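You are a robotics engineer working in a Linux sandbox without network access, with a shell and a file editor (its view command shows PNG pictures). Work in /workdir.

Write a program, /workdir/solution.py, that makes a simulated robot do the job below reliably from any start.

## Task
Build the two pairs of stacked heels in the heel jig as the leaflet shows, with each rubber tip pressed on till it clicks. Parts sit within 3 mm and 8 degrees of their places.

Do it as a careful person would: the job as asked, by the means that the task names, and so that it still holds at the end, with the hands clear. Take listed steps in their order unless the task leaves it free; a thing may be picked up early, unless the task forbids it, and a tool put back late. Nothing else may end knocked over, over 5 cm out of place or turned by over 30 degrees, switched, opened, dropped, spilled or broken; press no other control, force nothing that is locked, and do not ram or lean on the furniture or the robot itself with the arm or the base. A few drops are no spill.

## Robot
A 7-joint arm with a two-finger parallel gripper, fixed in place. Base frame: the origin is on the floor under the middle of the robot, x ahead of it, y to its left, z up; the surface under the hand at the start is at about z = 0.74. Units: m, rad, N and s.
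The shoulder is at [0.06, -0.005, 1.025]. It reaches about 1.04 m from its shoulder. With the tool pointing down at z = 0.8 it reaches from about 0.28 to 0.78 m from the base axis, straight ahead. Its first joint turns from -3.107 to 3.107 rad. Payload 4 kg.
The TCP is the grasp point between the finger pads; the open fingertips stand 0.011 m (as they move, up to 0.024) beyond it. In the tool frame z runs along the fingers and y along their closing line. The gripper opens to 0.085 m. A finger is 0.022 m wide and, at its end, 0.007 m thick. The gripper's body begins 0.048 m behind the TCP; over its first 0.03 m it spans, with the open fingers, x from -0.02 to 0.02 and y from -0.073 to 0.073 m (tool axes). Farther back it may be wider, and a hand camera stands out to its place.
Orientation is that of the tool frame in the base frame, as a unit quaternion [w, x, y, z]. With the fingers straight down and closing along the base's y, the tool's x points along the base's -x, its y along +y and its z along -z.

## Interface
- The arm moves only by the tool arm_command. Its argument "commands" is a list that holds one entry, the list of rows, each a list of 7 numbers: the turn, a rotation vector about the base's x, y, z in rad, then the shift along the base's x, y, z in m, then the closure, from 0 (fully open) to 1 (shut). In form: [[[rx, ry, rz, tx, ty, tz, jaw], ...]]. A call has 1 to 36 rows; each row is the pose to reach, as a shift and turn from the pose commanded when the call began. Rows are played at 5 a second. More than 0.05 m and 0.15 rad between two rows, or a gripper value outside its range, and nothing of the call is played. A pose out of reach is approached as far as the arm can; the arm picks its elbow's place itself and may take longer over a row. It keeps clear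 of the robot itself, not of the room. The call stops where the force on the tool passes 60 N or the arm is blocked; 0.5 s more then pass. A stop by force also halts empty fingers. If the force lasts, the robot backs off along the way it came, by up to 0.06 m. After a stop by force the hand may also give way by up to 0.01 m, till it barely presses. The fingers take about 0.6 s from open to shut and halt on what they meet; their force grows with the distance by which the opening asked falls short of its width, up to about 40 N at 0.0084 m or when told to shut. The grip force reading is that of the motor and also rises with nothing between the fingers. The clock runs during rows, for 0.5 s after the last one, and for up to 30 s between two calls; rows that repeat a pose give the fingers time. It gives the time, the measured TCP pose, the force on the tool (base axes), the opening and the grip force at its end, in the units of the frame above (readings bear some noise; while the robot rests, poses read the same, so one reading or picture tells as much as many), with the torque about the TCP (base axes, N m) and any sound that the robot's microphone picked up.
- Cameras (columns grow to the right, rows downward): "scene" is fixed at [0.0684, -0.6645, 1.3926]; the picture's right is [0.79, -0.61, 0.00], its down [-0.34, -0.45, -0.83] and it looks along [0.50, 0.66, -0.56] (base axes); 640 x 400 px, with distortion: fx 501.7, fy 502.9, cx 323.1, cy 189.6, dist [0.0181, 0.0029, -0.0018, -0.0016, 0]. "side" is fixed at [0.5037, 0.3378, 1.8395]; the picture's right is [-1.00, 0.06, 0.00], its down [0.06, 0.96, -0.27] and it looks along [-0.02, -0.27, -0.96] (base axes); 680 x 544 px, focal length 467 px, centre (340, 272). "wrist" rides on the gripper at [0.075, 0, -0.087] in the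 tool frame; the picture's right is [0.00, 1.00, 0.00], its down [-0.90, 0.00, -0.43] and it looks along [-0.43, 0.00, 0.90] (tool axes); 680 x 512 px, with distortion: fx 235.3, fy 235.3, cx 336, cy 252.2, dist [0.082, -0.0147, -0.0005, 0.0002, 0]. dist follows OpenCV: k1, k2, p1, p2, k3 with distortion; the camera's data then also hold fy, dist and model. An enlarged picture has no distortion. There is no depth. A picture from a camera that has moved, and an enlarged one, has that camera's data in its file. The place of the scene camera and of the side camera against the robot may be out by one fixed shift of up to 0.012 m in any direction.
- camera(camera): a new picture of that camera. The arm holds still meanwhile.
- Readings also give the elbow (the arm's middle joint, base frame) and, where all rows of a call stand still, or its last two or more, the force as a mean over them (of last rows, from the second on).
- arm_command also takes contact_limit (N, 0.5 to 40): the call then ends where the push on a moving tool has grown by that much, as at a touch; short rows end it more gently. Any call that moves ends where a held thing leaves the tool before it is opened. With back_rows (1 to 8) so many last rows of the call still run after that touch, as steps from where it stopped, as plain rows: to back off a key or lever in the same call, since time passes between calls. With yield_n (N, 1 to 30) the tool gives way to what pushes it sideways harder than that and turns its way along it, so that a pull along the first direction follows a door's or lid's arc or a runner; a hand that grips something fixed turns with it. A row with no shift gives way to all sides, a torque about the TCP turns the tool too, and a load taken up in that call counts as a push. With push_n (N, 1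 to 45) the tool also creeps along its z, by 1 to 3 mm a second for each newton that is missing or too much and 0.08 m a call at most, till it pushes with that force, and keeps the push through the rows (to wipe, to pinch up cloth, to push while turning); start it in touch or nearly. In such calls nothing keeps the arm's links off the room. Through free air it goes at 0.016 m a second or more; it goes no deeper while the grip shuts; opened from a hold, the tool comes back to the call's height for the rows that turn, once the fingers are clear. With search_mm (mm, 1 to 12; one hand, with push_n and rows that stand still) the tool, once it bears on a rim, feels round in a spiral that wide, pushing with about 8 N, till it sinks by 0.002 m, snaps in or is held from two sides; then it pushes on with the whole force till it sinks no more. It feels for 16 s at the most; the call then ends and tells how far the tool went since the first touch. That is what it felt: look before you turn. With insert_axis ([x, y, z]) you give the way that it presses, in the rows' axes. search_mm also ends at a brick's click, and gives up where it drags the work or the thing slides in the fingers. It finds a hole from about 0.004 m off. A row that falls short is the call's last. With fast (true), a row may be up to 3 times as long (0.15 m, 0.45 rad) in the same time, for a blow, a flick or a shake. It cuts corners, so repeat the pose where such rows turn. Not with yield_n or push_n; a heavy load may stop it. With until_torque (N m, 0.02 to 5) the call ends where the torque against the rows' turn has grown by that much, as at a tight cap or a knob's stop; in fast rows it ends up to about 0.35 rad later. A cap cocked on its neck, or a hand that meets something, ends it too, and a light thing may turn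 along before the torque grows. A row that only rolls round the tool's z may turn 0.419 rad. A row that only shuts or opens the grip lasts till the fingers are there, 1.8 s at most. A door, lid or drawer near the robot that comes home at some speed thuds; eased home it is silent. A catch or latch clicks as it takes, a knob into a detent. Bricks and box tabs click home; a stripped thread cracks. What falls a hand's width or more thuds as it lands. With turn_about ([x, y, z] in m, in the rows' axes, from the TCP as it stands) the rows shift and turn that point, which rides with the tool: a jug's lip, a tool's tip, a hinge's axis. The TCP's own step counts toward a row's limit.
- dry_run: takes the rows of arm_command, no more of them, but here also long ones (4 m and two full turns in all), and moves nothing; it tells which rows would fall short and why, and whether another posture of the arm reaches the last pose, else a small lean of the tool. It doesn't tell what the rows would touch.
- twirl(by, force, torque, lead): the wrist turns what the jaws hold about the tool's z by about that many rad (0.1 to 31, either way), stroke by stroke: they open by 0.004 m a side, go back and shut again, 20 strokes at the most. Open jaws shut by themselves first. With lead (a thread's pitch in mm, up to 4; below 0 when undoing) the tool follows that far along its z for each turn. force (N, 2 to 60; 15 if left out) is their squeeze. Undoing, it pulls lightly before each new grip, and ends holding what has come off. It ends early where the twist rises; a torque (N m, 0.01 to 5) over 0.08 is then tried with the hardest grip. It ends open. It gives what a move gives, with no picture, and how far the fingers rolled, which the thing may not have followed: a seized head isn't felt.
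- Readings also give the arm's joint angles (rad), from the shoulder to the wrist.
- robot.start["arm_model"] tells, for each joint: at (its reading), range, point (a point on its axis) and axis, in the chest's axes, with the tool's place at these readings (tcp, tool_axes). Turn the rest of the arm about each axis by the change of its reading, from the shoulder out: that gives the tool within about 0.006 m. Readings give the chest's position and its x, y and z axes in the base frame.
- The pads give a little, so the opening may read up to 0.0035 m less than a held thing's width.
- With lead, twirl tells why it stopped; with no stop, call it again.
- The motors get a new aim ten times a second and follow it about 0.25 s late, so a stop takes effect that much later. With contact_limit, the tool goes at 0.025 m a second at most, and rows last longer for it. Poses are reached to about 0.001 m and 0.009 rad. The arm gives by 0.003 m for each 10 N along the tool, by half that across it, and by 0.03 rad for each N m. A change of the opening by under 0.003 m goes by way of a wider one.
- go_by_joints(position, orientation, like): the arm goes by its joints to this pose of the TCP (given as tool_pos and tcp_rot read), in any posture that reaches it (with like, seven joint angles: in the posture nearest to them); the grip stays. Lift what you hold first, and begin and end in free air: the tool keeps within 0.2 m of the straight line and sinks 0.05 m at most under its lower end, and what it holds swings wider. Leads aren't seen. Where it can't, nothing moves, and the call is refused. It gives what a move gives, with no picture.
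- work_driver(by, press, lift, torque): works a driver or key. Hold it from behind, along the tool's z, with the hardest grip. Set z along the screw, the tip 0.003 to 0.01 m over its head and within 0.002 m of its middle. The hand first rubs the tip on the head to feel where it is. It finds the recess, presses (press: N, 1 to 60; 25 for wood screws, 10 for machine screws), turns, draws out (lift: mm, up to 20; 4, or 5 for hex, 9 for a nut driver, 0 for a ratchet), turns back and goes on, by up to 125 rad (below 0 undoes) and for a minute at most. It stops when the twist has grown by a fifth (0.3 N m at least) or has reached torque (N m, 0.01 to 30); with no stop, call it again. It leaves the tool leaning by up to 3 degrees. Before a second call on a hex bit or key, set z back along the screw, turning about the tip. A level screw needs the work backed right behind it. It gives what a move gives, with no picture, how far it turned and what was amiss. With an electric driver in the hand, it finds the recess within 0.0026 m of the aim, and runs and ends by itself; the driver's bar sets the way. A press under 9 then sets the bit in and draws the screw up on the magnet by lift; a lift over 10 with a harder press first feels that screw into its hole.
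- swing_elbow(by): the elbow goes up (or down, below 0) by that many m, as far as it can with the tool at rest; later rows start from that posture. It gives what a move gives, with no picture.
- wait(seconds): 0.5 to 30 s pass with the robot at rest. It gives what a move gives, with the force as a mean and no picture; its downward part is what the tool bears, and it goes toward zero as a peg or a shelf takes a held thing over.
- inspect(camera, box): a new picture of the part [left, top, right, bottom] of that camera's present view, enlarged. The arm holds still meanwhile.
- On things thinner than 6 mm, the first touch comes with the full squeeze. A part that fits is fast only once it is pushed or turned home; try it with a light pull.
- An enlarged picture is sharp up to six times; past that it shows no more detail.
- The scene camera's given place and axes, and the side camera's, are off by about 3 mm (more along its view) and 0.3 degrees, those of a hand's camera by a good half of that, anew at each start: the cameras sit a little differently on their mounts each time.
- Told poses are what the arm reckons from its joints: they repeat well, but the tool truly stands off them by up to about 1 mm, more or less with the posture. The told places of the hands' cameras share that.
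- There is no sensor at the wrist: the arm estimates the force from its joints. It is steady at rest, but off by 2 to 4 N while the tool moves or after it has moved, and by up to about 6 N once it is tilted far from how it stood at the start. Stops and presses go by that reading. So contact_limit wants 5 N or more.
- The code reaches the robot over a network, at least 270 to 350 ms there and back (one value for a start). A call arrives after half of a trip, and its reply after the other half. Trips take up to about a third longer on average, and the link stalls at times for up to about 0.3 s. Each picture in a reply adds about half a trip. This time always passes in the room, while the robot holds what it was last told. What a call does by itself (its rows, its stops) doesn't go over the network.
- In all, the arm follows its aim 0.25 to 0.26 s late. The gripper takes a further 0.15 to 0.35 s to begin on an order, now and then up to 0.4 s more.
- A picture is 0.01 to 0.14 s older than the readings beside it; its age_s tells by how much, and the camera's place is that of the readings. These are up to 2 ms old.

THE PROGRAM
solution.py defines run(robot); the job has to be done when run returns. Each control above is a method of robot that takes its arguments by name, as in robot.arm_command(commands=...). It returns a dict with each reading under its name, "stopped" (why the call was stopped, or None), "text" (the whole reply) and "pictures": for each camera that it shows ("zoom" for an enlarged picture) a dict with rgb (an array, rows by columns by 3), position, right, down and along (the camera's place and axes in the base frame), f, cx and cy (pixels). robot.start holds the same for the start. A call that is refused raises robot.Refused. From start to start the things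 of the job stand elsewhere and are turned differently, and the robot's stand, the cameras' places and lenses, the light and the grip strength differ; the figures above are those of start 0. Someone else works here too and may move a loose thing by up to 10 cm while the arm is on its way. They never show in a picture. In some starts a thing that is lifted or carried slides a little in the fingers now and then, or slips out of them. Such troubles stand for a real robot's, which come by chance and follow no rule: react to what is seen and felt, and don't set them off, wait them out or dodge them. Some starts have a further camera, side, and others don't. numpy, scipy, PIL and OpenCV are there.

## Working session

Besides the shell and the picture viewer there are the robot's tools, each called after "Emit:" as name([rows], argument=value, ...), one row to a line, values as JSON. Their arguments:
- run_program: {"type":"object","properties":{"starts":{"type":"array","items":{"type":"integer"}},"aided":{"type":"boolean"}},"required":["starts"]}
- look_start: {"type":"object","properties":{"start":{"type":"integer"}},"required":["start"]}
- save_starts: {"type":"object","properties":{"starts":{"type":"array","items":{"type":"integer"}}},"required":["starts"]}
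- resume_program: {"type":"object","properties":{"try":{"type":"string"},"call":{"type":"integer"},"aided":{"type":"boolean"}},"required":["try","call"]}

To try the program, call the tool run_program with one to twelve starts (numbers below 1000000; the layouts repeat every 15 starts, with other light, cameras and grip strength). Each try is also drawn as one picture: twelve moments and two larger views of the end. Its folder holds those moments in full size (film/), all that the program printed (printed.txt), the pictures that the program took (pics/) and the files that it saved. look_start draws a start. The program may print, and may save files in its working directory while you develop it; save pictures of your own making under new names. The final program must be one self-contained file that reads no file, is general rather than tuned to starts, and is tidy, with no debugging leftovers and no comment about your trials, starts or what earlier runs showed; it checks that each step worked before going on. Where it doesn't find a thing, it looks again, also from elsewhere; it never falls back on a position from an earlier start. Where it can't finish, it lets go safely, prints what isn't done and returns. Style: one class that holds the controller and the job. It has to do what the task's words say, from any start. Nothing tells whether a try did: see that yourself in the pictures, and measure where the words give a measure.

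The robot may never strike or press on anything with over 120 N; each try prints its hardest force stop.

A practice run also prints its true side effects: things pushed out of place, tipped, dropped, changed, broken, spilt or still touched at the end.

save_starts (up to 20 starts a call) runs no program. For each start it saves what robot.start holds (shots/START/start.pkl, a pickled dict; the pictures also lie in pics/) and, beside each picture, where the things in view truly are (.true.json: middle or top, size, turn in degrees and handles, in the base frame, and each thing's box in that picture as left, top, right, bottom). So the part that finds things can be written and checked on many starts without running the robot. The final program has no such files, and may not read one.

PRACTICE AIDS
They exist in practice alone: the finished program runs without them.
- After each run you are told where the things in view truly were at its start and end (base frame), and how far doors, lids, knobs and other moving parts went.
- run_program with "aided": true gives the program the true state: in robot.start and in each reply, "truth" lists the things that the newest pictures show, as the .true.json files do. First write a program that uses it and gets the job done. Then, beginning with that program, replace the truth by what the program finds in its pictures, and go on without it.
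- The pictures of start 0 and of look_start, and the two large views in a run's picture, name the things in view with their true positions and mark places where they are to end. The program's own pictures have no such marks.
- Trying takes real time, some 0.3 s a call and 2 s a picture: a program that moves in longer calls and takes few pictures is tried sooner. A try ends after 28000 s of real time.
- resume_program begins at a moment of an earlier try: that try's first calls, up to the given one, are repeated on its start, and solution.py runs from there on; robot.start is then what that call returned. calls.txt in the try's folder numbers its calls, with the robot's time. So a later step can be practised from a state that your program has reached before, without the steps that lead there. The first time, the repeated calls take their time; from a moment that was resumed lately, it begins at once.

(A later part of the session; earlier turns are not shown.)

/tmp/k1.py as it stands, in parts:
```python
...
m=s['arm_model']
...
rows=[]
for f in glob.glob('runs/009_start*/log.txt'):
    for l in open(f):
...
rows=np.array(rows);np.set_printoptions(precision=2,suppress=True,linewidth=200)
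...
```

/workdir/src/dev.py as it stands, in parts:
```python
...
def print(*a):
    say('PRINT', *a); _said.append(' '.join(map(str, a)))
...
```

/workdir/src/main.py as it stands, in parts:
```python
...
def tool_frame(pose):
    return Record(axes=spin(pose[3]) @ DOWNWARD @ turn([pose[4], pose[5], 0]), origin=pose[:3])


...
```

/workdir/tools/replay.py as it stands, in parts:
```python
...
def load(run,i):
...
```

View /tmp/s1.png

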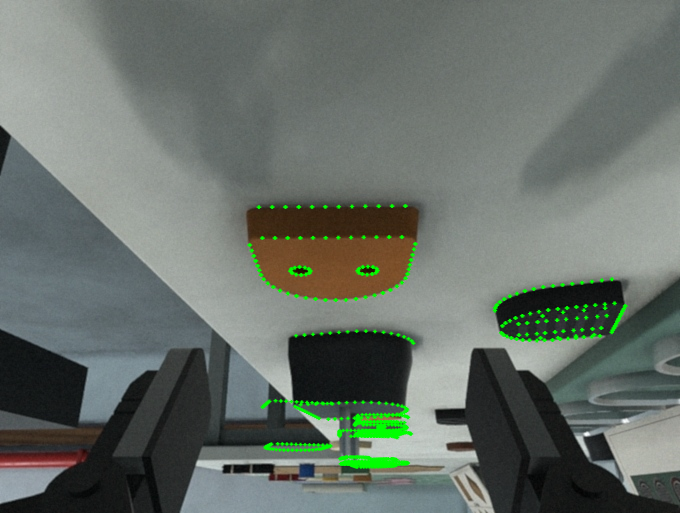

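```bash
cd /workdir && for r in 013_start0 013_start2 013_start5 013_start7 013_start12; do echo == $r; grep -n "<< scan\|>> find_fallen\|MISCHIEF\|PRINT [SMm]\|>> confirm\|>> unwind\|Refused" runs/$r/log.txt | cut -c1-110 | awk 'NR>5' ; done | head -230
```

```text
== 013_start0
67:MISCHIEF lift
71:>> confirm [brown [0.5439 0.1024 0.7399] yaw -149.5 z [-0. -0.  1.] sc 0.91 sh 0.94 me 0.00]
74:<< scan cpu 2.4 (17, [])
91:>> find_fallen brown [0.5737 0.2613 0.7626]
111:<< scan cpu 2.2 (17, [])
113:<< scan cpu 1.7 (17, [])
115:<< scan cpu 1.7 (17, [])
120:>> confirm [brown [0.5641 0.2435 0.7486] yaw 151.0 z [ 0.  0. -1.] sc 0.93 sh 0.89 me 0.92]
134:>> find_fallen brown [0.5743 0.2616 0.7642]
154:<< scan cpu 1.9 (17, [])
156:<< scan cpu 1.3 (17, [])
158:<< scan cpu 1.5 (17, [])
163:>> confirm [brown [0.5859 0.2827 0.7486] yaw 151.2 z [ 0.  0. -1.] sc 0.94 sh 0.91 me 0.93]
177:>> find_fallen brown [0.5888 0.2471 0.7649]
197:<< scan cpu 1.8 (17, [])
199:<< scan cpu 1.5 (17, [])
201:<< scan cpu 1.1 (17, [])
206:>> confirm [brown [0.5985 0.2781 0.7486] yaw 149.8 z [ 0.  0. -1.] sc 0.93 sh 0.89 me 0.92]
220:>> find_fallen brown [0.5888 0.2467 0.765 ]
240:<< scan cpu 1.5 (17, [])
242:<< scan cpu 1.3 (17, [])
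244:<< scan cpu 1.4 (17, [])
249:>> confirm [brown [0.6056 0.2755 0.7486] yaw 144.9 z [ 0.  0. -1.] sc 0.93 sh 0.87 me 0.92]
264:>> find_fallen brown [0.6325 0.253  0.7652]
284:<< scan cpu 1.0 (17, [])
286:<< scan cpu 1.6 (17, [])
288:<< scan cpu 1.0 (17, [])
293:>> confirm [brown [0.6504 0.2346 0.7486] yaw 44.3 z [ 0.  0. -1.] sc 0.94 sh 0.95 me 0.94]
307:>> find_fallen brown [0.5745 0.2611 0.7605]
327:<< scan cpu 1.8 (17, [])
329:<< scan cpu 1.5 (17, [])
331:<< scan cpu 1.5 (17, [])
336:>> confirm [brown [0.5737 0.2608 0.7614] yaw -28.5 z [ 0.476  0.877 -0.059] sc 0.75 sh 0.70 me 0.72]
350:>> find_fallen brown [0.576  0.2654 0.7507]
370:<< scan cpu 1.9 (17, [])
372:<< scan cpu 1.7 (17, [])
374:<< scan cpu 1.8 (17, [])
377:MISCHIEF done lift 6 []
378:MISCHIEF tip
382:>> confirm [rubber [0.4905 0.433  0.7399] yaw 1.9 z [-0.  0.  1.] sc 0.90 sh 0.88 me 0.00]
385:<< scan cpu 2.0 (19, [])
403:>> find_fallen rubber [0.4991 0.3961 0.7626]
423:<< scan cpu 0.7 (19, [])
425:<< scan cpu 1.5 (19, [])
427:<< scan cpu 1.3 (19, [])
432:>> confirm [rubber [0.4814 0.3799 0.7486] yaw 42.6 z [ 0.  0. -1.] sc 0.97 sh 0.98 me 0.97]
446:>> find_fallen rubber [0.4968 0.3989 0.7638]
466:<< scan cpu 0.8 (19, [])
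468:<< scan cpu 1.4 (19, [])
470:<< scan cpu 1.2 (19, [])
475:>> confirm [rubber [0.5265 0.4081 0.7486] yaw 107.2 z [ 0.  0. -1.] sc 0.97 sh 0.93 me 0.96]
489:>> find_fallen rubber [0.4969 0.3994 0.7642]
509:<< scan cpu 0.8 (19, [])
511:<< scan cpu 1.5 (19, [])
513:<< scan cpu 1.3 (19, [])
518:>> confirm [rubber [0.5249 0.4008 0.7486] yaw 91.8 z [ 0.  0. -1.] sc 0.97 sh 0.98 me 0.97]
532:>> find_fallen rubber [0.4969 0.3983 0.7635]
552:<< scan cpu 1.1 (19, [])
554:<< scan cpu 1.6 (19, [])
556:<< scan cpu 1.3 (19, [])
561:>> confirm [rubber [0.4944 0.4353 0.7614] yaw 178.5 z [ 0.998  0.018 -0.056] sc 0.81 sh 0.70 me 0.81]
575:>> find_fallen rubber [0.4986 0.415  0.7491]
578:>> unwind
580:PRINT Stopped with 0 of 16 parts fitted: it found no way there; nothing moved
== 013_start2
67:MISCHIEF lift
71:>> confirm [grey [0.5102 0.2281 0.7392] yaw 73.7 z [-0.  0.  1.] sc 0.87 sh 0.91 me 0.00]
74:<< scan cpu 1.4 (16, [])
91:>> find_fallen grey [0.5479 0.2579 0.7594]
111:<< scan cpu 0.7 (16, [])
113:<< scan cpu 1.2 (16, [])
115:<< scan cpu 0.6 (16, [])
120:>> confirm [grey [0.5443 0.251  0.7479] yaw -116.7 z [ 0.  0. -1.] sc 0.80 sh 0.82 me 0.80]
122:PRINT Setback the grey lift is not where it was
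128:>> find_fallen grey [0.5443 0.251  0.7479]
148:<< scan cpu 0.5 (16, [])
150:<< scan cpu 1.2 (16, [])
152:<< scan cpu 0.6 (16, [])
158:>> confirm [grey [0.4944 0.2063 0.7479] yaw -115.9 z [ 0.  0. -1.] sc 0.79 sh 0.86 me 0.79]
173:>> find_fallen grey [0.5494 0.2564 0.7618]
193:<< scan cpu 0.8 (16, [])
195:<< scan cpu 1.1 (16, [])
197:<< scan cpu 0.8 (16, [])
200:MISCHIEF done lift 2 []
201:MISCHIEF tip
205:>> confirm [rubber [ 0.5739 -0.0799  0.7392] yaw -125.8 z [-0.  0.  1.] sc 0.88 sh 0.86 me 0.00]
208:<< scan cpu 2.1 (17, [])
226:>> find_fallen rubber [ 0.5488 -0.159   0.759 ]
246:<< scan cpu 0.3 (17, [])
248:<< scan cpu 0.7 (17, [])
250:<< scan cpu 0.9 (17, [])
256:>> confirm [rubber [ 0.5337 -0.1619  0.7479] yaw -162.6 z [ 0.  0. -1.] sc 0.97 sh 0.80 me 0.97]
271:>> find_fallen rubber [ 0.549  -0.1602  0.7607]
291:<< scan cpu 0.5 (17, [])
293:<< scan cpu 0.9 (17, [])
295:<< scan cpu 1.3 (17, [])
298:MISCHIEF done tip 1 []
299:MISCHIEF core
302:>> confirm [black [ 0.5235 -0.278   0.7392] yaw -107.9 z [-0.  0.  1.] sc 0.86 sh 0.44 me 0.00]
305:<< scan cpu 0.3 (17, [])
323:>> find_fallen black [ 0.5343 -0.3069  0.7492]
343:<< scan cpu 0.5 (17, [])
345:<< scan cpu 1.1 (17, [])
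347:<< scan cpu 0.5 (17, [])
352:>> confirm [black [ 0.5298 -0.3225  0.7662] yaw -126.4 z [ 0.341  0.934 -0.104] sc 0.75 sh 0.60 me 0.75]
368:MISCHIEF done core 1 []
== 013_start5
67:MISCHIEF lift
70:>> confirm [cream [ 0.3977 -0.2951  0.7399] yaw 132.1 z [-0.  0.  1.] sc 0.81 sh 0.80 me 0.00]
73:<< scan cpu 2.7 (16, [])
90:>> find_fallen cream [ 0.4014 -0.3199  0.7652]
110:<< scan cpu 1.7 (16, [])
112:<< scan cpu 1.7 (16, [])
114:<< scan cpu 1.3 (16, [])
119:>> confirm [cream [ 0.4    -0.3066  0.7486] yaw -166.3 z [ 0.  0. -1.] sc 0.79 sh 0.76 me 0.79]
133:>> find_fallen cream [ 0.3971 -0.3242  0.7631]
153:<< scan cpu 1.3 (16, [])
155:<< scan cpu 1.7 (16, [])
157:<< scan cpu 0.8 (16, [])
162:>> confirm [cream [ 0.3956 -0.3244  0.762 ] yaw -99.0 z [ 0.986 -0.157 -0.064] sc 0.60 sh 0.71 me 0.58]
177:MISCHIEF done lift 2 []
178:MISCHIEF tip
183:>> confirm [rubber [ 0.4297 -0.2004  0.7399] yaw -113.6 z [0. 0. 1.] sc 0.92 sh 0.97 me 0.00]
186:<< scan cpu 2.3 (17, ['red'])
204:>> find_fallen rubber [ 0.4126 -0.1771  0.7617]
224:<< scan cpu 0.6 (17, ['red'])
226:<< scan cpu 0.8 (17, ['red'])
228:<< scan cpu 0.5 (17, ['red'])
234:>> confirm [rubber [ 0.4031 -0.1871  0.7486] yaw -134.7 z [ 0.  0. -1.] sc 0.97 sh 0.91 me 0.97]
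249:>> find_fallen rubber [ 0.4297 -0.2097  0.7598]
252:>> unwind
273:<< scan cpu 1.0 (17, ['red'])
275:<< scan cpu 1.6 (17, ['red'])
277:<< scan cpu 1.2 (17, ['red'])
280:MISCHIEF done tip 1 ['red']
281:MISCHIEF core
284:>> confirm [black [ 0.5086 -0.2841  0.7399] yaw -156.8 z [-0.  0.  1.] sc 0.82 sh 0.80 me 0.00]
287:<< scan cpu 0.2 (17, ['red'])
304:>> find_fallen black [ 0.5057 -0.2869  0.7528]
324:<< scan cpu 1.0 (17, ['red'])
326:<< scan cpu 1.5 (17, ['red'])
328:<< scan cpu 1.2 (17, ['red'])
333:>> confirm [black [ 0.5093 -0.2659  0.764 ] yaw 169.7 z [-0.178 -0.982 -0.062] sc 0.78 sh 0.67 me 0.78]
335:PRINT Setback the black core is not where it was
341:>> find_fallen black [ 0.5093 -0.2659  0.764 ]
361:<< scan cpu 1.2 (17, ['red'])
363:<< scan cpu 1.4 (17, ['red'])
365:<< scan cpu 1.2 (17, ['red'])
370:>> confirm [black [ 0.4804 -0.3603  0.764 ] yaw 171.7 z [-0.144 -0.988 -0.061] sc 0.75 sh 0.67 me 0.75]
385:MISCHIEF done core 2 ['red']
== 013_start7
67:MISCHIEF lift
70:>> confirm [grey [0.4474 0.267  0.7406] yaw 1.3 z [-0. -0.  1.] sc 0.88 sh 0.76 me 0.00]
73:<< scan cpu 0.0 (16, [])
74:PRINT mischief the grey lift is not where it was
87:<< scan cpu 1.6 (16, [])
89:MISCHIEF tip
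92:>> confirm [rubber [0.5321 0.0892 0.7406] yaw 86.3 z [-0. -0.  1.] sc 0.90 sh 0.97 me 0.00]
95:<< scan cpu 3.2 (20, [])
112:>> find_fallen rubber [0.5296 0.1079 0.7605]
132:<< scan cpu 0.9 (20, [])
134:<< scan cpu 1.4 (20, [])
136:<< scan cpu 0.9 (20, [])
141:>> confirm [rubber [0.5206 0.0981 0.7493] yaw -132.6 z [ 0.  0. -1.] sc 0.97 sh 0.89 me 0.97]
156:>> find_fallen rubber [0.5149 0.0768 0.7614]
176:<< scan cpu 1.0 (20, [])
178:<< scan cpu 1.7 (20, [])
180:<< scan cpu 0.8 (20, [])
183:MISCHIEF done tip 1 []
184:MISCHIEF core
187:>> confirm [black [ 0.5761 -0.1083  0.7406] yaw -88.4 z [-0.  0.  1.] sc 0.91 sh 0.96 me 0.00]
190:<< scan cpu 0.3 (20, [])
208:>> find_fallen black [ 0.5448 -0.1135  0.7498]
228:<< scan cpu 0.7 (20, [])
230:<< scan cpu 0.8 (20, [])
232:<< scan cpu 0.7 (20, [])
237:>> confirm [black [ 0.5454 -0.1318  0.7679] yaw -107.4 z [ 0.022  0.993 -0.12 ] sc 0.77 sh 0.76 me 0.77]
251:>> find_fallen black [ 0.5456 -0.1185  0.74  ]
253:PRINT Setback the arm fell short of a pose
258:MISCHIEF done core 2 []
260:PRINT Stopped with 0 of 16 parts fitted: the arm fell short of a pose
== 013_start12
67:MISCHIEF lift
70:>> confirm [brown [ 0.4568 -0.3191  0.74  ] yaw 178.8 z [0. 0. 1.] sc 0.85 sh 0.86 me 0.00]
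73:<< scan cpu 4.1 (17, ['cream', 'brown', 'grey'])
91:>> find_fallen brown [ 0.461  -0.304   0.7617]
94:>> unwind
96:PRINT Stopped with 0 of 16 parts fitted: it found no way there; nothing moved
```

```bash
cd /workdir && python3 -c "
import pickle,numpy as np
s=pickle.load(open('shots/0/start.pkl','rb'));m=s['arm_model']
np.set_printoptions(precision=3,suppress=True)
for k in ('range','point','axis'): print(k,np.array(m[k]))
"; sed -i 's#runs/009_start\*#runs/01[23]_start*#' /tmp/k1.py; cat >> /tmp/k1.py <<'EOF'
print('bend vs |q6|'); d=rows[:,8]-abs(rows[:,5]); print(np.percentile(d,[0,1,10,50,90,99,100]))
big=rows[(abs(rows[:,5])>1.85)|(rows[:,8]>1.8)]; print(big[np.argsort(-big[:,5])][:40][:,[0,1,2,3,4,5,6,7,8,9]])
EOF
python3 /tmp/k1.py | sed -n '/bend vs/,$p'; sed -n 118,142p runs/013_start9/log.txt | cut -c1-260
```

```text
range [[-3.054  3.054]
 [-2.199  2.199]
 [-3.054  3.054]
 [ 0.035  2.531]
 [-3.054  3.054]
 [-2.042  2.042]
 [-3.054  3.054]]
point [[ 0.06   0.    -0.128]
 [ 0.06  -0.005  0.   ]
 [ 0.106 -0.013  0.205]
 [ 0.155 -0.009  0.41 ]
 [ 0.344 -0.093  0.38 ]
 [ 0.439 -0.138  0.365]
 [ 0.439 -0.138  0.198]]
axis [[ 0.     0.     1.   ]
 [ 0.031  1.     0.   ]
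 [-0.221  0.007 -0.975]
 [ 0.421  0.902 -0.089]
 [-0.892  0.43   0.14 ]
 [ 0.434  0.901 -0.   ]
 [-0.     0.001  1.   ]]
bend vs |q6|
[-0.78 -0.56 -0.19 -0.03  0.    0.95  1.3 ]
[[-0.56  1.24 -0.59  0.57  0.09  2.06 -0.68  0.71  2.09  0.96]
 [-0.56  1.25 -0.59  0.57  0.1   2.05 -0.68  0.71  2.07  0.97]
 [ 0.34  1.23 -0.27  0.5  -0.12  2.05 -0.56  0.71  2.07  0.98]
 [ 0.34  1.23 -0.27  0.5  -0.12  2.05 -0.56  0.71  2.07  0.98]
 [-0.56  1.25 -0.59  0.58  0.09  2.05 -0.68  0.7   2.08  0.96]
 [-0.56  1.25 -0.59  0.57  0.1   2.05 -0.68  0.71  2.07  0.97]
 [ 0.34  1.23 -0.27  0.5  -0.12  2.05 -0.56  0.71  2.07  0.98]
 [-0.61  1.41 -0.87  0.6   0.37  1.97 -0.74  0.7   1.97  1.06]
 [ 0.33  1.38 -0.4   0.49  0.04  1.95 -0.56  0.71  1.96  1.08]
 [-0.6   1.47 -0.87  0.58  0.4   1.93 -0.71  0.7   1.93  1.09]
 [-0.6   1.47 -0.87  0.58  0.4   1.93 -0.71  0.7   1.93  1.09]
 [-0.62  1.43 -0.89  0.62  0.39  1.93 -0.74  0.7   1.93  1.09]
 [ 0.24  1.18 -0.56  0.79  0.12  1.88 -0.62  0.68  1.9   1.14]
 [ 0.24  1.19 -0.56  0.79  0.12  1.88 -0.62  0.68  1.9   1.14]
 [ 0.24  1.19 -0.56  0.79  0.12  1.88 -0.62  0.68  1.9   1.14]
 [ 0.24  1.19 -0.56  0.79  0.12  1.88 -0.62  0.68  1.9   1.14]
 [ 0.49  1.34 -0.55  0.48  0.72  1.88  0.34  0.71  1.82  1.23]
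 [-0.44  1.31 -0.62  0.74  1.11  1.88  0.64  0.69  1.7   0.96]
 [-0.44  1.34 -0.64  0.74  1.13  1.87  0.61  0.69  1.68  0.97]
 [ 0.31  1.35 -0.41  0.63  0.03  1.84 -0.56  0.7   1.86  1.15]
 [ 0.71  1.2  -0.    0.74  0.39  1.83  0.55  0.69  1.83  1.11]
 [ 0.31  1.37 -0.4   0.65  0.03  1.8  -0.56  0.7   1.82  1.18]
 [ 0.31  1.37 -0.4   0.65  0.03  1.8  -0.56  0.7   1.82  1.18]]
<< seek cpu 28.9 None
>> pick grasp[[orange [0.4881 0.2854 0.7488] yaw -91.0 z [ 0.  0. -1.] sc 0.91 sh 0.77 me 0.91] ang 90 tilt 138 m 0.008 w 0.0465 pose [ 0.4896  0.2854  0.7648 -0.0171 -0.     -0.7418]]
#56 t=162.6 arm_command (16, [-0.3054, 0.6977, -0.8219, 0.173, -0.0398, -0.1206, 0.2661]) {} p [0.5058, 0.2838, 0.8885] F [1.7, 0.3, 0.4] w 0.0624 0.1 q [0.34, 1.23, -0.27, 0.5, -0.12, 2.05, -0.56]  
PRINT Setback the arm fell short of a pose
>> back_off
#57 t=163.7 arm_command (1, [-0.0, -0.0, -0.0, 0.0, 0.0, 0.0, 0.2661]) {} p [0.5057, 0.2839, 0.8889] F [2.6, -0.6, 0.2] w 0.0624 0.0 q [0.34, 1.23, -0.27, 0.5, -0.12, 2.05, -0.56]  
#58 t=165.8 arm_command (3, [0.0, -0.0, 0.0, 0.0, 0.0, 0.0, 0.0]) {} p [0.5057, 0.2839, 0.8889] F [2.5, 0.5, 0.4] w 0.0852 0.0 q [0.34, 1.23, -0.27, 0.5, -0.12, 2.05, -0.56]  
<< back_off cpu 0.0 None
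>> pick grasp[[orange [0.4881 0.2854 0.7488] yaw -91.0 z [ 0.  0. -1.] sc 0.91 sh 0.77 me 0.91] ang 90 tilt 138 m 0.008 w 0.0465 pose [ 0.4896  0.2854  0.7648 -0.0171 -0.     -0.7418]]
#59 t=169.7 arm_command (8, [-0.0135, 0.0199, 0.0139, 0.0008, 0.0012, -0.0903, 0.2661]) {} p [0.5055, 0.2845, 0.7988] F [2.6, 1.4, 1.6] w 0.0624 0.0 q [0.33, 1.38, -0.4, 0.49, 0.04, 1.95, -0.56]  
>> confirm [orange [0.4881 0.2854 0.7488] yaw -91.0 z [ 0.  0. -1.] sc 0.91 sh 0.77 me 0.91]
#60 t=169.7 picture 19
<< confirm cpu 0.1 [orange [0.4868 0.2853 0.7488] yaw -91.3 z [ 0.  0. -1.] sc 0.93 sh 0.86 me 0.91]
#61 t=171.6 arm_command (2, [0.0047, 0.0008, -0.0059, -0.0172, 0.0008, -0.0187, 0.2661]) {} p [0.4894, 0.2858, 0.7802] F [2.4, -0.6, 0.8] w 0.0624 0.1 q [0.31, 1.35, -0.41, 0.63, 0.03, 1.84, -0.56]  
#62 t=173.2 arm_command (4, [-0.0007, -0.0055, 0.0026, -0.0011, -0.0005, -0.0154, 0.2661]) {'contact_limit': 7} p [0.4871, 0.2848, 0.7646] F [1.1, 0.6, 0.4] w 0.0624 0.1 q [0.31, 1.37, -0.4, 0.65, 0.03, 1.8, -0.56]  
#63 t=175.3 arm_command (3, [0.0, 0.0, 0.0, 0.0, 0.0, 0.0, 1.0]) {} p [0.4884, 0.2853, 0.7647] F [1.0, 0.8, -0.6] w 0.0468 43.6 q [0.31, 1.37, -0.4, 0.65, 0.03, 1.8, -0.56]  
<< pick cpu 0.1 [orange [0.0095 0.     0.0128] yaw 89.9 z [ 0.673 -0.001  0.74 ] sc 0.93 sh 0.86 me 0.91]
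>> set_aside
#64 t=180.1 arm_command (16, [0.4131, -1.4422, 0.4915, -0.0039, -0.0114, 0.02, 1.0]) {} p [0.484, 0.2735, 0.7847] F [1.7, -1.6, -0.4] w 0.0468 43.2 q [0.92, 0.82, 0.48, 2.38, 0.35, -0.8, -0.48]  
#65 t=182.5 arm_command (6, [0.0031, 0.0063, 0.0045, 0.0005, 0.0004, -0.0236, 1.0]) {'contact_limit': 5} p [0.4851, 0.2743, 0.764] F [3.1, -2.6, 1.0] w 0.0468 43.1 q [0.89, 0.88, 0.46, 2.37, 0.35, -0.86, -0.48]  STOP stopped in row 6: the force on the tool cha
#66 t=184.4 arm_command (3, [-0.0, 0.0, -0.0, 0.0, 0.0, 0.0, 0.2629]) {} p [0.4846, 0.274, 0.7639] F [1.6, -2.3, 0.1] w 0.0628 0.0 q [0.89, 0.88, 0.46, 2.37, 0.34, -0.86, -0.48]  
#67 t=185.9 arm_command (3, [-0.0, 0.0, -0.0, 0.0, 0.0, 0.04, 0.2629]) {} p [0.4842, 0.2739, 0.8039] F [2.2, -1.1, -0.4] w 0.0628 0.0 q [0.89, 0.74, 0.46, 2.37, 0.39, -0.73, -0.48]  
<< set_aside cpu 0.4 None
>> seek
>> find_fallen orange [0.4981 0.283  0.7609]
```

```bash
cd /workdir && sed -n 76,97p runs/013_start12/log.txt | cut -c1-250; sed -n 236,260p runs/013_start7/log.txt | cut -c1-250; tail -5 runs/013_start12/calls.txt | cut -c1-200
```

```text
#34 t=83.8 arm_command (5, [-0.0018, -0.0038, 0.0006, 0.0004, 0.0001, -0.0164, 0.2889]) {'contact_limit': 7} p [0.4562, -0.3314, 0.7649] F [-1.9, 1.2, -2.1] w 0.0605 0.1 q [-1.08, 1.27, -0.38, 0.88, -0.11, 1.58, -0.71]  
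#35 t=86.2 arm_command (3, [0.0, -0.0, 0.0, 0.0, 0.0, 0.0, 1.0]) {} p [0.4562, -0.3315, 0.7649] F [-1.9, 0.5, -2.1] w 0.0443 40.6 q [-1.08, 1.27, -0.38, 0.88, -0.11, 1.58, -0.71]  
<< pick cpu 4.2 [brown [0.0072 0.     0.0269] yaw 90.0 z [-0.667 -0.003 -0.745] sc 0.96 sh 0.93 me 0.00]
>> set_aside
#36 t=92.2 arm_command (23, [-1.5245, -1.4294, 1.0004, -0.0147, 0.0282, 0.0197, 1.0]) {} p [0.4415, -0.3036, 0.7844] F [-1.3, -1.9, -1.4] w 0.0443 40.4 q [-1.17, 1.15, 0.12, 2.24, 1.16, -1.41, 0.18]  
#37 t=93.5 arm_command (2, [0.0, 0.0, 0.0, 0.0, 0.0, 0.0052, 1.0]) {} p [0.4419, -0.303, 0.7893] F [-1.5, -1.5, -3.0] w 0.0443 40.6 q [-1.17, 1.13, 0.12, 2.25, 1.16, -1.4, 0.18]  
#38 t=95.5 arm_command (6, [-0.0029, -0.004, -0.003, -0.0004, -0.0003, -0.0235, 1.0]) {'contact_limit': 5} p [0.4416, -0.3032, 0.7674] F [-2.1, -1.9, 1.8] w 0.0443 40.0 q [-1.18, 1.21, 0.11, 2.22, 1.14, -1.43, 0.23]  
#39 t=97.4 arm_command (3, [-0.0, 0.0, 0.0, 0.0, 0.0, 0.0, 0.2923]) {} p [0.4417, -0.3035, 0.7661] F [-2.0, -1.5, -2.1] w 0.0601 0.0 q [-1.18, 1.21, 0.11, 2.22, 1.13, -1.43, 0.23]  
#40 t=98.9 arm_command (3, [-0.0, -0.0, 0.0, 0.0, 0.0, 0.04, 0.2923]) {} p [0.4411, -0.3033, 0.806] F [-0.8, -0.7, -2.0] w 0.0601 0.1 q [-1.17, 1.09, 0.13, 2.27, 1.16, -1.41, 0.17]  
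<< set_aside cpu 0.4 None
>> back_off
#41 t=100.3 arm_command (3, [-0.0, -0.0, 0.0, 0.0, 0.0, 0.059, 0.2923]) {} p [0.4409, -0.303, 0.8643] F [-1.5, -2.1, -1.2] w 0.0601 0.1 q [-1.17, 0.9, 0.13, 2.33, 1.2, -1.34, 0.05]  
#42 t=102.2 arm_command (3, [0.0, -0.0, -0.0, 0.0, 0.0, 0.0, 0.0]) {} p [0.441, -0.3031, 0.8644] F [-1.9, -2.2, -1.3] w 0.0848 0.1 q [-1.17, 0.91, 0.13, 2.32, 1.2, -1.34, 0.05]  
<< back_off cpu 0.0 None
>> seek
>> find_fallen brown [ 0.461  -0.304   0.7617]
#43 t=107.1 arm_command (15, [0.5668, 1.1164, -0.7433, -0.1399, -0.0335, 0.0514, 0.0]) {} p [0.3012, -0.3366, 0.9167] F [0.4, 1.5, 0.5] w 0.0848 0.1 q [-0.3, 0.52, 0.94, 1.84, 2.66, -1.04, -2.59]  
#44 t=107.1 picture 13
>> unwind
#45 t=112.1 arm_command (15, [-0.0021, -0.0001, 0.9423, 0.1588, 0.3366, 0.1833, 0.0]) {} p [0.46, 0.0003, 1.1001] F [-0.4, 0.3, -1.0] w 0.0848 0.0 q [0.94, 0.46, 1.48, 1.48, 2.68, -1.62, -2.58]  
PRINT Stopped with 0 of 16 parts fitted: it found no way there; nothing moved
END t 112.1 calls 45
#108 t=323.1 arm_command (20, [-0.6756, -0.6155, -1.4949, 0.0789, -0.0955, -0.1053, 0.196]) {} p [0.5511, -0.0683, 0.8337] F [-2.9, 0.6, -1.3] w 0.0692 0.0 q [0.16, 0.92, -0.25, 1.55, 0.98, 1.33, -2.51]  
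>> confirm [black [ 0.5454 -0.1318  0.7679] yaw -107.4 z [ 0.022  0.993 -0.12 ] sc 0.77 sh 0.76 me 0.77]
#109 t=323.1 picture 35
<< confirm cpu 0.1 [black [ 0.5451 -0.1319  0.7679] yaw -108.1 z [ 0.013  0.993 -0.121] sc 0.78 sh 0.89 me 0.77]
#110 t=325.2 arm_command (3, [0.0054, 0.0036, 0.0104, -0.002, -0.0254, -0.0243, 0.196]) {} p [0.5496, -0.0932, 0.8097] F [-1.7, 0.9, -1.4] w 0.0692 0.1 q [0.12, 0.95, -0.22, 1.59, 1.02, 1.25, -2.52]  
#111 t=328.2 arm_command (10, [-0.0018, -0.0025, -0.0038, -0.0005, -0.0005, -0.0388, 0.196]) {'contact_limit': 7} p [0.549, -0.0937, 0.7709] F [-2.4, -0.1, -0.3] w 0.0692 0.1 q [0.13, 1.02, -0.21, 1.59, 1.05, 1.2, -2.58]  
#112 t=330.6 arm_command (3, [0.0, -0.0, -0.0, 0.0, 0.0, 0.0, 1.0]) {} p [0.5492, -0.0934, 0.7707] F [-2.8, -0.2, -1.8] w 0.0532 19.5 q [0.13, 1.02, -0.21, 1.58, 1.05, 1.21, -2.58]  
<< pick cpu 0.1 [black [0.0242 0.0032 0.0301] yaw -180.0 z [-0.767  0.001 -0.641] sc 0.78 sh 0.89 me 0.77]
>> set_aside
#113 t=335.9 arm_command (20, [1.5522, 0.546, 0.5472, 0.0021, -0.0264, 0.0303, 1.0]) {} p [0.5512, -0.1203, 0.801] F [1.1, 0.8, 0.6] w 0.0532 20.3 q [-0.62, 1.43, -0.89, 0.62, 0.39, 1.93, -0.74]  
#114 t=338.4 arm_command (6, [0.002, 0.0072, 0.0049, 0.0001, 0.0005, -0.024, 1.0]) {'contact_limit': 5} p [0.5514, -0.12, 0.7783] F [1.1, -0.8, 2.9] w 0.0532 19.9 q [-0.6, 1.47, -0.87, 0.58, 0.4, 1.93, -0.71]  STOP stopped in row 6: the force on the 
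#115 t=340.3 arm_command (3, [0.0, 0.0, -0.0, 0.0, 0.0, 0.0, 0.1878]) {} p [0.5514, -0.12, 0.7783] F [0.5, -0.9, 1.9] w 0.0692 0.1 q [-0.6, 1.47, -0.87, 0.58, 0.4, 1.93, -0.71]  
#116 t=341.7 arm_command (3, [0.0, 0.0, -0.0, 0.0, 0.0, 0.04, 0.1878]) {} p [0.5512, -0.1194, 0.8185] F [0.7, -0.4, 0.0] w 0.0692 0.1 q [-0.61, 1.41, -0.87, 0.6, 0.37, 1.97, -0.74]  
<< set_aside cpu 0.3 None
>> seek
>> find_fallen black [ 0.5456 -0.1185  0.74  ]
#117 t=343.6 arm_command (12, [-0.4974, -0.6342, 0.3215, -0.1404, -0.0902, 0.0976, 0.1878]) {} p [0.5526, -0.1206, 0.8932] F [0.4, 0.4, 0.2] w 0.0692 0.0 q [-0.56, 1.25, -0.59, 0.58, 0.09, 2.05, -0.68]  
PRINT Setback the arm fell short of a pose
>> back_off
#118 t=344.7 arm_command (1, [-0.0, -0.0, -0.0, 0.0, 0.0, 0.0, 0.1878]) {} p [0.5525, -0.1207, 0.8929] F [0.7, -0.3, 0.5] w 0.0692 0.1 q [-0.56, 1.25, -0.59, 0.57, 0.1, 2.05, -0.68]  
#119 t=346.6 arm_command (3, [-0.0, 0.0, -0.0, 0.0, 0.0, 0.0, 0.0]) {} p [0.5525, -0.1207, 0.893] F [1.0, -0.7, 0.7] w 0.0851 0.1 q [-0.56, 1.25, -0.59, 0.57, 0.1, 2.05, -0.68]  
<< back_off cpu 0.0 None
MISCHIEF done core 2 []
#120 t=347.8 arm_command (15, [-0.3051, -0.877, 0.9566, 0.0174, 0.2188, 0.0932, 0.0]) {} p [0.5527, -0.1207, 0.9004] F [0.7, 1.4, -0.1] w 0.0851 0.0 q [-0.56, 1.24, -0.59, 0.57, 0.09, 2.06, -0.68]  
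PRINT Stopped with 0 of 16 parts fitted: the arm fell short of a pose
41 100.3 s arm_command
42 102.2 s arm_command
43 107.1 s arm_command
44 107.5 s inspect
45 112.1 s arm_command
```

```bash
cd /workdir && cp src/main.py src/main_v4.py && cat > /tmp/exp1.py <<'EOF'
def run(robot):
    def q(r): return np.round(r['joint angles'],2).tolist(), r['tool_pos'], r.get('clock')
    def go(point,yaw,tilt,like=None):
        x,y,z,w=Rotation.from_matrix(tool_frame(np.r_[point,yaw,0,tilt]).axes).as_quat().tolist()
        like=like or [0,0.15,0,1.6,0,1.4-tilt,yaw]
        try:
            r=robot.go_by_joints(position=list(point),orientation=[w,x,y,z],like=like); print('ok',point,tilt,q(r)); return True
        except robot.Refused as e:
            print('refused',point,tilt,str(e)[:30]); return False
    print(q(robot.start))
    flipped=robot.start['joint angles']
    for point,tilt in (((0.46,0,1.1),0.5),((0.5,0,1.15),0.8),((0.55,0,1.2),0.8),((0.5,0,1.2),1.2),((0.6,0,1.25),1.2),((0.55,0,1.3),1.2),((0.55,0,1.4),1.4),((0.46,0,1.25),0),((0.46,0,1.25),0.5)):
        if go(point,0,tilt):
            go((0.46,0,1.1),0,0)
            # flip again
            if not go((0.6,0,1.3),0,1.2,[0.94,0.46,1.48,1.48,2.68,-0.3,-2.58]) : break
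            if not go((0.46,0,1.1),0,0,list(flipped)): break
EOF
cat src/main.py /tmp/exp1.py > solution.py
```

```text
(no output)
```

Emit:
resume_program(try="013_start12", call=45)

```text
start 12: the program ran to its end; ended at 310 s after 30 calls; force stops 0; side effects: none; picture: runs/014_start12/film.png
truly, at the start (base frame, m): red heel core middle [0.726, 0.297, 0.767], turned -85.0 degrees; cream heel lift middle [0.492, 0.463, 0.744], turned -73.0 degrees; brown heel lift middle [0.456, -0.318, 0.744], turned 179.0 degrees; red heel core middle [0.607, -0.245, 0.767], turned 91.0 degrees; cream heel lift middle [0.699, -0.308, 0.744], turned -139.0 degrees; brown heel lift middle [0.447, -0.089, 0.744], turned -101.0 degrees; black heel core middle [0.561, -0.408, 0.767], turned -57.0 degrees; orange heel lift middle [0.449, 0.228, 0.744], turned -33.0 degrees; grey heel lift middle [0.581, -0.325, 0.744], turned 63.0 degrees; black heel core middle [0.449, 0.321, 0.767], turned 93.0 degrees; orange heel lift middle [0.47, -0.179, 0.744], turned 171.0 degrees; grey heel lift middle [0.523, 0.318, 0.744], turned -100.0 degrees; rubber heel tip middle [0.577, 0.245, 0.744], turned -52.0 degrees; rubber heel tip middle [0.407, -0.005, 0.744], turned -9.0 degrees; rubber heel tip middle [0.46, 0.116, 0.744], turned -139.0 degrees; rubber heel tip middle [0.49, 0.032, 0.744], turned -134.0 degrees
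truly, at the end (base frame, m): red heel core middle [0.726, 0.297, 0.767], turned -85.0 degrees; cream heel lift middle [0.492, 0.463, 0.744], turned -73.0 degrees; brown heel lift middle [0.445, -0.309, 0.744], turned -92.0 degrees; red heel core middle [0.607, -0.245, 0.767], turned 91.0 degrees; cream heel lift middle [0.699, -0.308, 0.744], turned -139.0 degrees; brown heel lift middle [0.447, -0.089, 0.744], turned -101.0 degrees; black heel core middle [0.561, -0.408, 0.767], turned -57.0 degrees; orange heel lift middle [0.449, 0.228, 0.744], turned -33.0 degrees; grey heel lift middle [0.581, -0.325, 0.744], turned 63.0 degrees; black heel core middle [0.449, 0.321, 0.767], turned 93.0 degrees; orange heel lift middle [0.47, -0.179, 0.744], turned 171.0 degrees; grey heel lift middle [0.523, 0.318, 0.744], turned -100.0 degrees; rubber heel tip middle [0.577, 0.245, 0.744], turned -52.0 degrees; rubber heel tip middle [0.407, -0.005, 0.744], turned -9.0 degrees; rubber heel tip middle [0.46, 0.116, 0.744], turned -139.0 degrees; rubber heel tip middle [0.49, 0.032, 0.744], turned -134.0 degrees
140.0)
refused (0.5, 0, 1.15) 0.8 it found no way there; nothing
ok (0.55, 0, 1.2) 0.8 ([-0.16, -0.1, -0.14, 1.76, -0.04, 0.69, 0.04], [0.5504, 0.0004, 1.1997], 150.8)
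ok (0.46, 0, 1.1) 0 ([0.02, 0.21, 0.03, 1.45, -0.0, 1.48, 0.01], [0.4604, -0.0002, 1.1003], 154.2)
ok (0.6, 0, 1.3) 1.2 ([1.74, 0.4, 2.29, 1.83, 1.9, -0.7, -2.09], [0.6002, -0.0002, 1.3001], 162.1)
ok (0.46, 0, 1.1) 0 ([0.94, 0.48, 1.52, 1.48, 2.66, -1.63, -2.61], [0.46, -0.0002, 1.0999], 165.9)
ok (0.5, 0, 1.2) 1.2 ([0.02, -0.35, 0.02, 2.28, 0.02, 0.01, -0.01], [0.4997, -0.0003, 1.1998], 178.1)
ok (0.46, 0, 1.1) 0 ([0.04, 0.21, 0.06, 1.45, -0.01, 1.48, 0.01], [0.4607, 0.0002, 1.0997], 183.4)
ok (0.6, 0, 1.3) 1.2 ([1.74, 0.4, 2.29, 1.83, 1.9, -0.69, -2.1], [0.6004, -0.0002, 1.3002], 193.8)
ok (0.46, 0, 1.1) 0 ([0.94, 0.49, 1.52, 1.48, 2.66, -1.63, -2.6], [0.46, -0.0003, 1.0995], 197.6)
ok (0.6, 0, 1.25) 1.2 ([-0.05, -0.12, -0.04, 1.95, -0.11, 0.11, 0.11], [0.6003, 0.0002, 1.2505], 208.0)
ok (0.46, 0, 1.1) 0 ([0.05, 0.21, 0.07, 1.45, -0.02, 1.49, 0.02], [0.4601, 0.0001, 1.0999], 213.0)
ok (0.6, 0, 1.3) 1.2 ([1.74, 0.4, 2.29, 1.83, 1.9, -0.69, -2.09], [0.6, 0.0003, 1.2996], 222.4)
ok (0.46, 0, 1.1) 0 ([0.95, 0.49, 1.53, 1.48, 2.66, -1.63, -2.6], [0.4595, -0.0003, 1.1003], 226.1)
ok (0.55, 0, 1.3) 1.2 ([-0.01, -0.27, -0.0, 1.9, -0.02, 0.31, 0.02], [0.5502, -0.0, 1.2996], 236.2)
ok (0.46, 0, 1.1) 0 ([0.03, 0.2, 0.04, 1.45, -0.01, 1.48, 0.01], [0.4598, 0.0003, 1.1002], 240.7)
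ok (0.6, 0, 1.3) 1.2 ([1.74, 0.4, 2.29, 1.83, 1.9, -0.69, -2.08], [0.6002, -0.0004, 1.2999], 248.9)
ok (0.46, 0, 1.1) 0 ([0.94, 0.48, 1.51, 1.48, 2.66, -1.63, -2.61], [0.4603, 0.0002, 1.0996], 252.7)
ok (0.55, 0, 1.4) 1.4 ([0.01, -0.31, 0.01, 1.8, 0.03, 0.25, -0.02], [0.55, -0.0001, 1.4002], 263.3)
ok (0.46, 0, 1.1) 0 ([0.04, 0.2, 0.06, 1.46, -0.01, 1.48, 0.01], [0.4601, 0.0004, 1.1001], 267.9)
ok (0.6, 0, 1.3) 1.2 ([1.75, 0.4, 2.3, 1.83, 1.9, -0.69, -2.08], [0.6, 0.0004, 1.3], 278.6)
ok (0.46, 0, 1.1) 0 ([0.94, 0.48, 1.52, 1.48, 2.66, -1.63, -2.6], [0.4599, -0.0001, 1.0997], 282.3)
ok (0.46, 0, 1.25) 0 ([0.09, 0.27, 0.16, 0.87, -0.04, 2.0, 0.04], [0.4597, 0.0002, 1.2502], 295.6)
ok (0.46, 0, 1.1) 0 ([0.1, 0.21, 0.14, 1.45, -0.03, 1.49, 0.03], [0.4592, 0.0001, 1.0998], 298.2)
ok (0.6, 0, 1.3) 1.2 ([1.74, 0.4, 2.29, 1.83, 1.9, -0.69, -2.09], [0.6, -0.0001, 1.3003], 306.1)
ok (0.46, 0, 1.1) 0 ([0.95, 0.49, 1.52, 1.48, 2.66, -1.63, -2.61], [0.4597, 0.0004, 1.1], 309.9)
refused (0.46, 0, 1.25) 0.5 it found no way there; nothing
```

```bash
cd /workdir && grep -n ">> pick\|take_in \[" runs/013_start0/log.txt | cut -c1-230; cat /tmp/t11.py
```

```text
68:>> pick grasp[[brown [0.5439 0.1024 0.7399] yaw -149.5 z [-0. -0.  1.] sc 0.91 sh 0.94 me 0.00] ang 270 tilt -42 m 0.008 w 0.0446 pose [ 0.5431  0.1037  0.7652  2.1025 -0.     -0.733 ]]
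108:>> take_in [brown [0.5641 0.2435 0.7481] yaw 151.0 z [-0.024  0.008 -1.   ] sc 0.93 sh 0.89 me 0.92]
118:>> pick grasp[[brown [0.5641 0.2435 0.7486] yaw 151.0 z [ 0.  0. -1.] sc 0.93 sh 0.89 me 0.92] ang 270 tilt 150 m 0.008 w 0.0446 pose [ 0.5688  0.252   0.7658  1.0648  0.     -0.5236]]
151:>> take_in [brown [0.5859 0.2827 0.748 ] yaw 151.2 z [-0.015 -0.007 -1.   ] sc 0.94 sh 0.91 me 0.93]
161:>> pick grasp[[brown [0.5859 0.2827 0.7486] yaw 151.2 z [ 0.  0. -1.] sc 0.94 sh 0.91 me 0.93] ang 270 tilt 162 m 0.008 w 0.0446 pose [ 0.5901  0.2903  0.7655  1.0685  0.     -0.3054]]
194:>> take_in [brown [0.5985 0.2781 0.7481] yaw 149.8 z [-0.011  0.005 -1.   ] sc 0.93 sh 0.89 me 0.92]
204:>> pick grasp[[brown [0.5985 0.2781 0.7486] yaw 149.8 z [ 0.  0. -1.] sc 0.93 sh 0.89 me 0.92] ang 270 tilt 162 m 0.008 w 0.0446 pose [ 0.6028  0.2856  0.7655  1.043   0.     -0.3054]]
237:>> take_in [brown [0.6056 0.2755 0.7479] yaw 144.9 z [-0.007 -0.    -1.   ] sc 0.93 sh 0.87 me 0.92]
247:>> pick grasp[[brown [0.6056 0.2755 0.7486] yaw 144.9 z [ 0.  0. -1.] sc 0.93 sh 0.87 me 0.92] ang 270 tilt 162 m 0.008 w 0.0446 pose [ 0.6106  0.2826  0.7655  0.9587 -0.     -0.3054]]
281:>> take_in [brown [0.6504 0.2346 0.7479] yaw 44.3 z [-0.009  0.007 -1.   ] sc 0.94 sh 0.95 me 0.94]
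291:>> pick grasp[[brown [0.6504 0.2346 0.7486] yaw 44.3 z [ 0.  0. -1.] sc 0.94 sh 0.95 me 0.94] ang 90 tilt 138 m 0.008 w 0.0446 pose [ 0.6492  0.2358  0.7649  2.344  -0.     -0.7418]]
324:>> take_in [brown [0.5737 0.2608 0.7608] yaw -28.5 z [ 0.476  0.877 -0.059] sc 0.75 sh 0.70 me 0.72]
334:>> pick grasp[[brown [0.5737 0.2608 0.7614] yaw -28.5 z [ 0.476  0.877 -0.059] sc 0.75 sh 0.70 me 0.72] ang 90 tilt 75 m 0.008 w 0.0446 pose [ 0.5781  0.2689  0.7707  1.0732 -0.005  -0.3211]]
367:>> take_in [brown [0.5768 0.2676 0.7394] yaw -27.8 z [0.    0.001 1.   ] sc 0.93 sh 0.88 me 0.93]
379:>> pick grasp[[rubber [0.4905 0.433  0.7399] yaw 1.9 z [-0.  0.  1.] sc 0.90 sh 0.88 me 0.00] ang 180 tilt -42 m 0.008 w 0.0448 pose [ 0.4836  0.4312  0.7652  3.1747  0.     -0.733 ]]
420:>> take_in [rubber [0.4814 0.3799 0.7481] yaw 42.6 z [-0.002 -0.002 -1.   ] sc 0.97 sh 0.98 me 0.97]
430:>> pick grasp[[rubber [0.4814 0.3799 0.7486] yaw 42.6 z [ 0.  0. -1.] sc 0.97 sh 0.98 me 0.97] ang 270 tilt 162 m 0.008 w 0.0427 pose [ 0.4873  0.3735  0.7657 -0.8269 -0.     -0.3054]]
463:>> take_in [rubber [0.5265 0.4081 0.7479] yaw 107.2 z [-0.009  0.001 -1.   ] sc 0.97 sh 0.93 me 0.96]
473:>> pick grasp[[rubber [0.5265 0.4081 0.7486] yaw 107.2 z [ 0.  0. -1.] sc 0.97 sh 0.93 me 0.96] ang 270 tilt 175 m 0.008 w 0.0427 pose [ 0.5336  0.4103  0.7643  0.2994 -0.     -0.0873]]
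506:>> take_in [rubber [0.5249 0.4008 0.7479] yaw 91.8 z [-0.018  0.002 -1.   ] sc 0.97 sh 0.98 me 0.97]
516:>> pick grasp[[rubber [0.5249 0.4008 0.7486] yaw 91.8 z [ 0.  0. -1.] sc 0.97 sh 0.98 me 0.97] ang 270 tilt 162 m 0.008 w 0.0427 pose [ 0.5336  0.4011  0.7657  0.0314 -0.     -0.3054]]
549:>> take_in [rubber [0.4944 0.4353 0.7605] yaw 178.5 z [ 0.998  0.018 -0.056] sc 0.81 sh 0.70 me 0.81]
559:>> pick grasp[[rubber [0.4944 0.4353 0.7614] yaw 178.5 z [ 0.998  0.018 -0.056] sc 0.81 sh 0.70 me 0.81] ang 0 tilt 75 m 0.008 w 0.0448 pose [ 0.5039  0.4339  0.7762  0.018   0.0025 -0.3179]]
import sys,time; sys.path.insert(0,'/workdir/tools')
from replay import *
rng=np.random.default_rng(int(sys.argv[1]))
for run in sys.argv[2:]:
    E=pics(run)
    idx=[i for i,e in enumerate(E) if 'insert' in e['where']]
    for i in (idx[4],idx[-3]):
      for k in range(3):
        b,v,im,e=load(run,i); colour=b.held.colour; b.held=None; b.setbacks=1
        b.pose=np.r_[0.45,0,0.93,0,0,0];b.tool=tool_frame(b.pose);b.opening=0.085
        obs=b.obstacles()
        while True:
            xy=placed(b.jig,np.array([rng.uniform(-.25,.25),rng.uniform(-.15,-.06),0]))
            if np.linalg.norm(obs[:,:2]-xy[:2],axis=1).min()>0.029: break
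        p=turned_over(Record(form=FORMS[colour],colour=colour,axes=spin(rng.uniform(-3.2,3.2)),origin=xy)); b.loose.append(p)
        t=time.process_time(); g=b.best_grasp([p],False)
        if not g: print(run,colour,local(b.jig,xy).round(2),'no grasp'); continue
        b.loose.pop(); b.pose=g.pose; b.tool=tool_frame(g.pose); b.opening=g.width
        b.held=changed(p,axes=b.tool.axes.T@p.axes,origin=local(b.tool,p.origin),width=g.width)
        t1=time.process_time()
        pose=next((q for q in islice(b.resting_poses(),40) if b.route(q+RISE*0.02,b.opening)),None)
        print(run,colour,local(b.jig,xy).round(2),f'{t1-t:.1f}s ang',round(np.degrees(g.angle)),'tilt',round(np.degrees(g.tilt)),'oh',round(g.overhang*1000),'rest',f'{time.process_time()-t1:.1f}s',pose if pose is None else pose.round(2),'tilt',pose is not None and round(np.degrees(np.arccos(b.in_hand(pose).axes[2,2].clip(-1,1)))))
```

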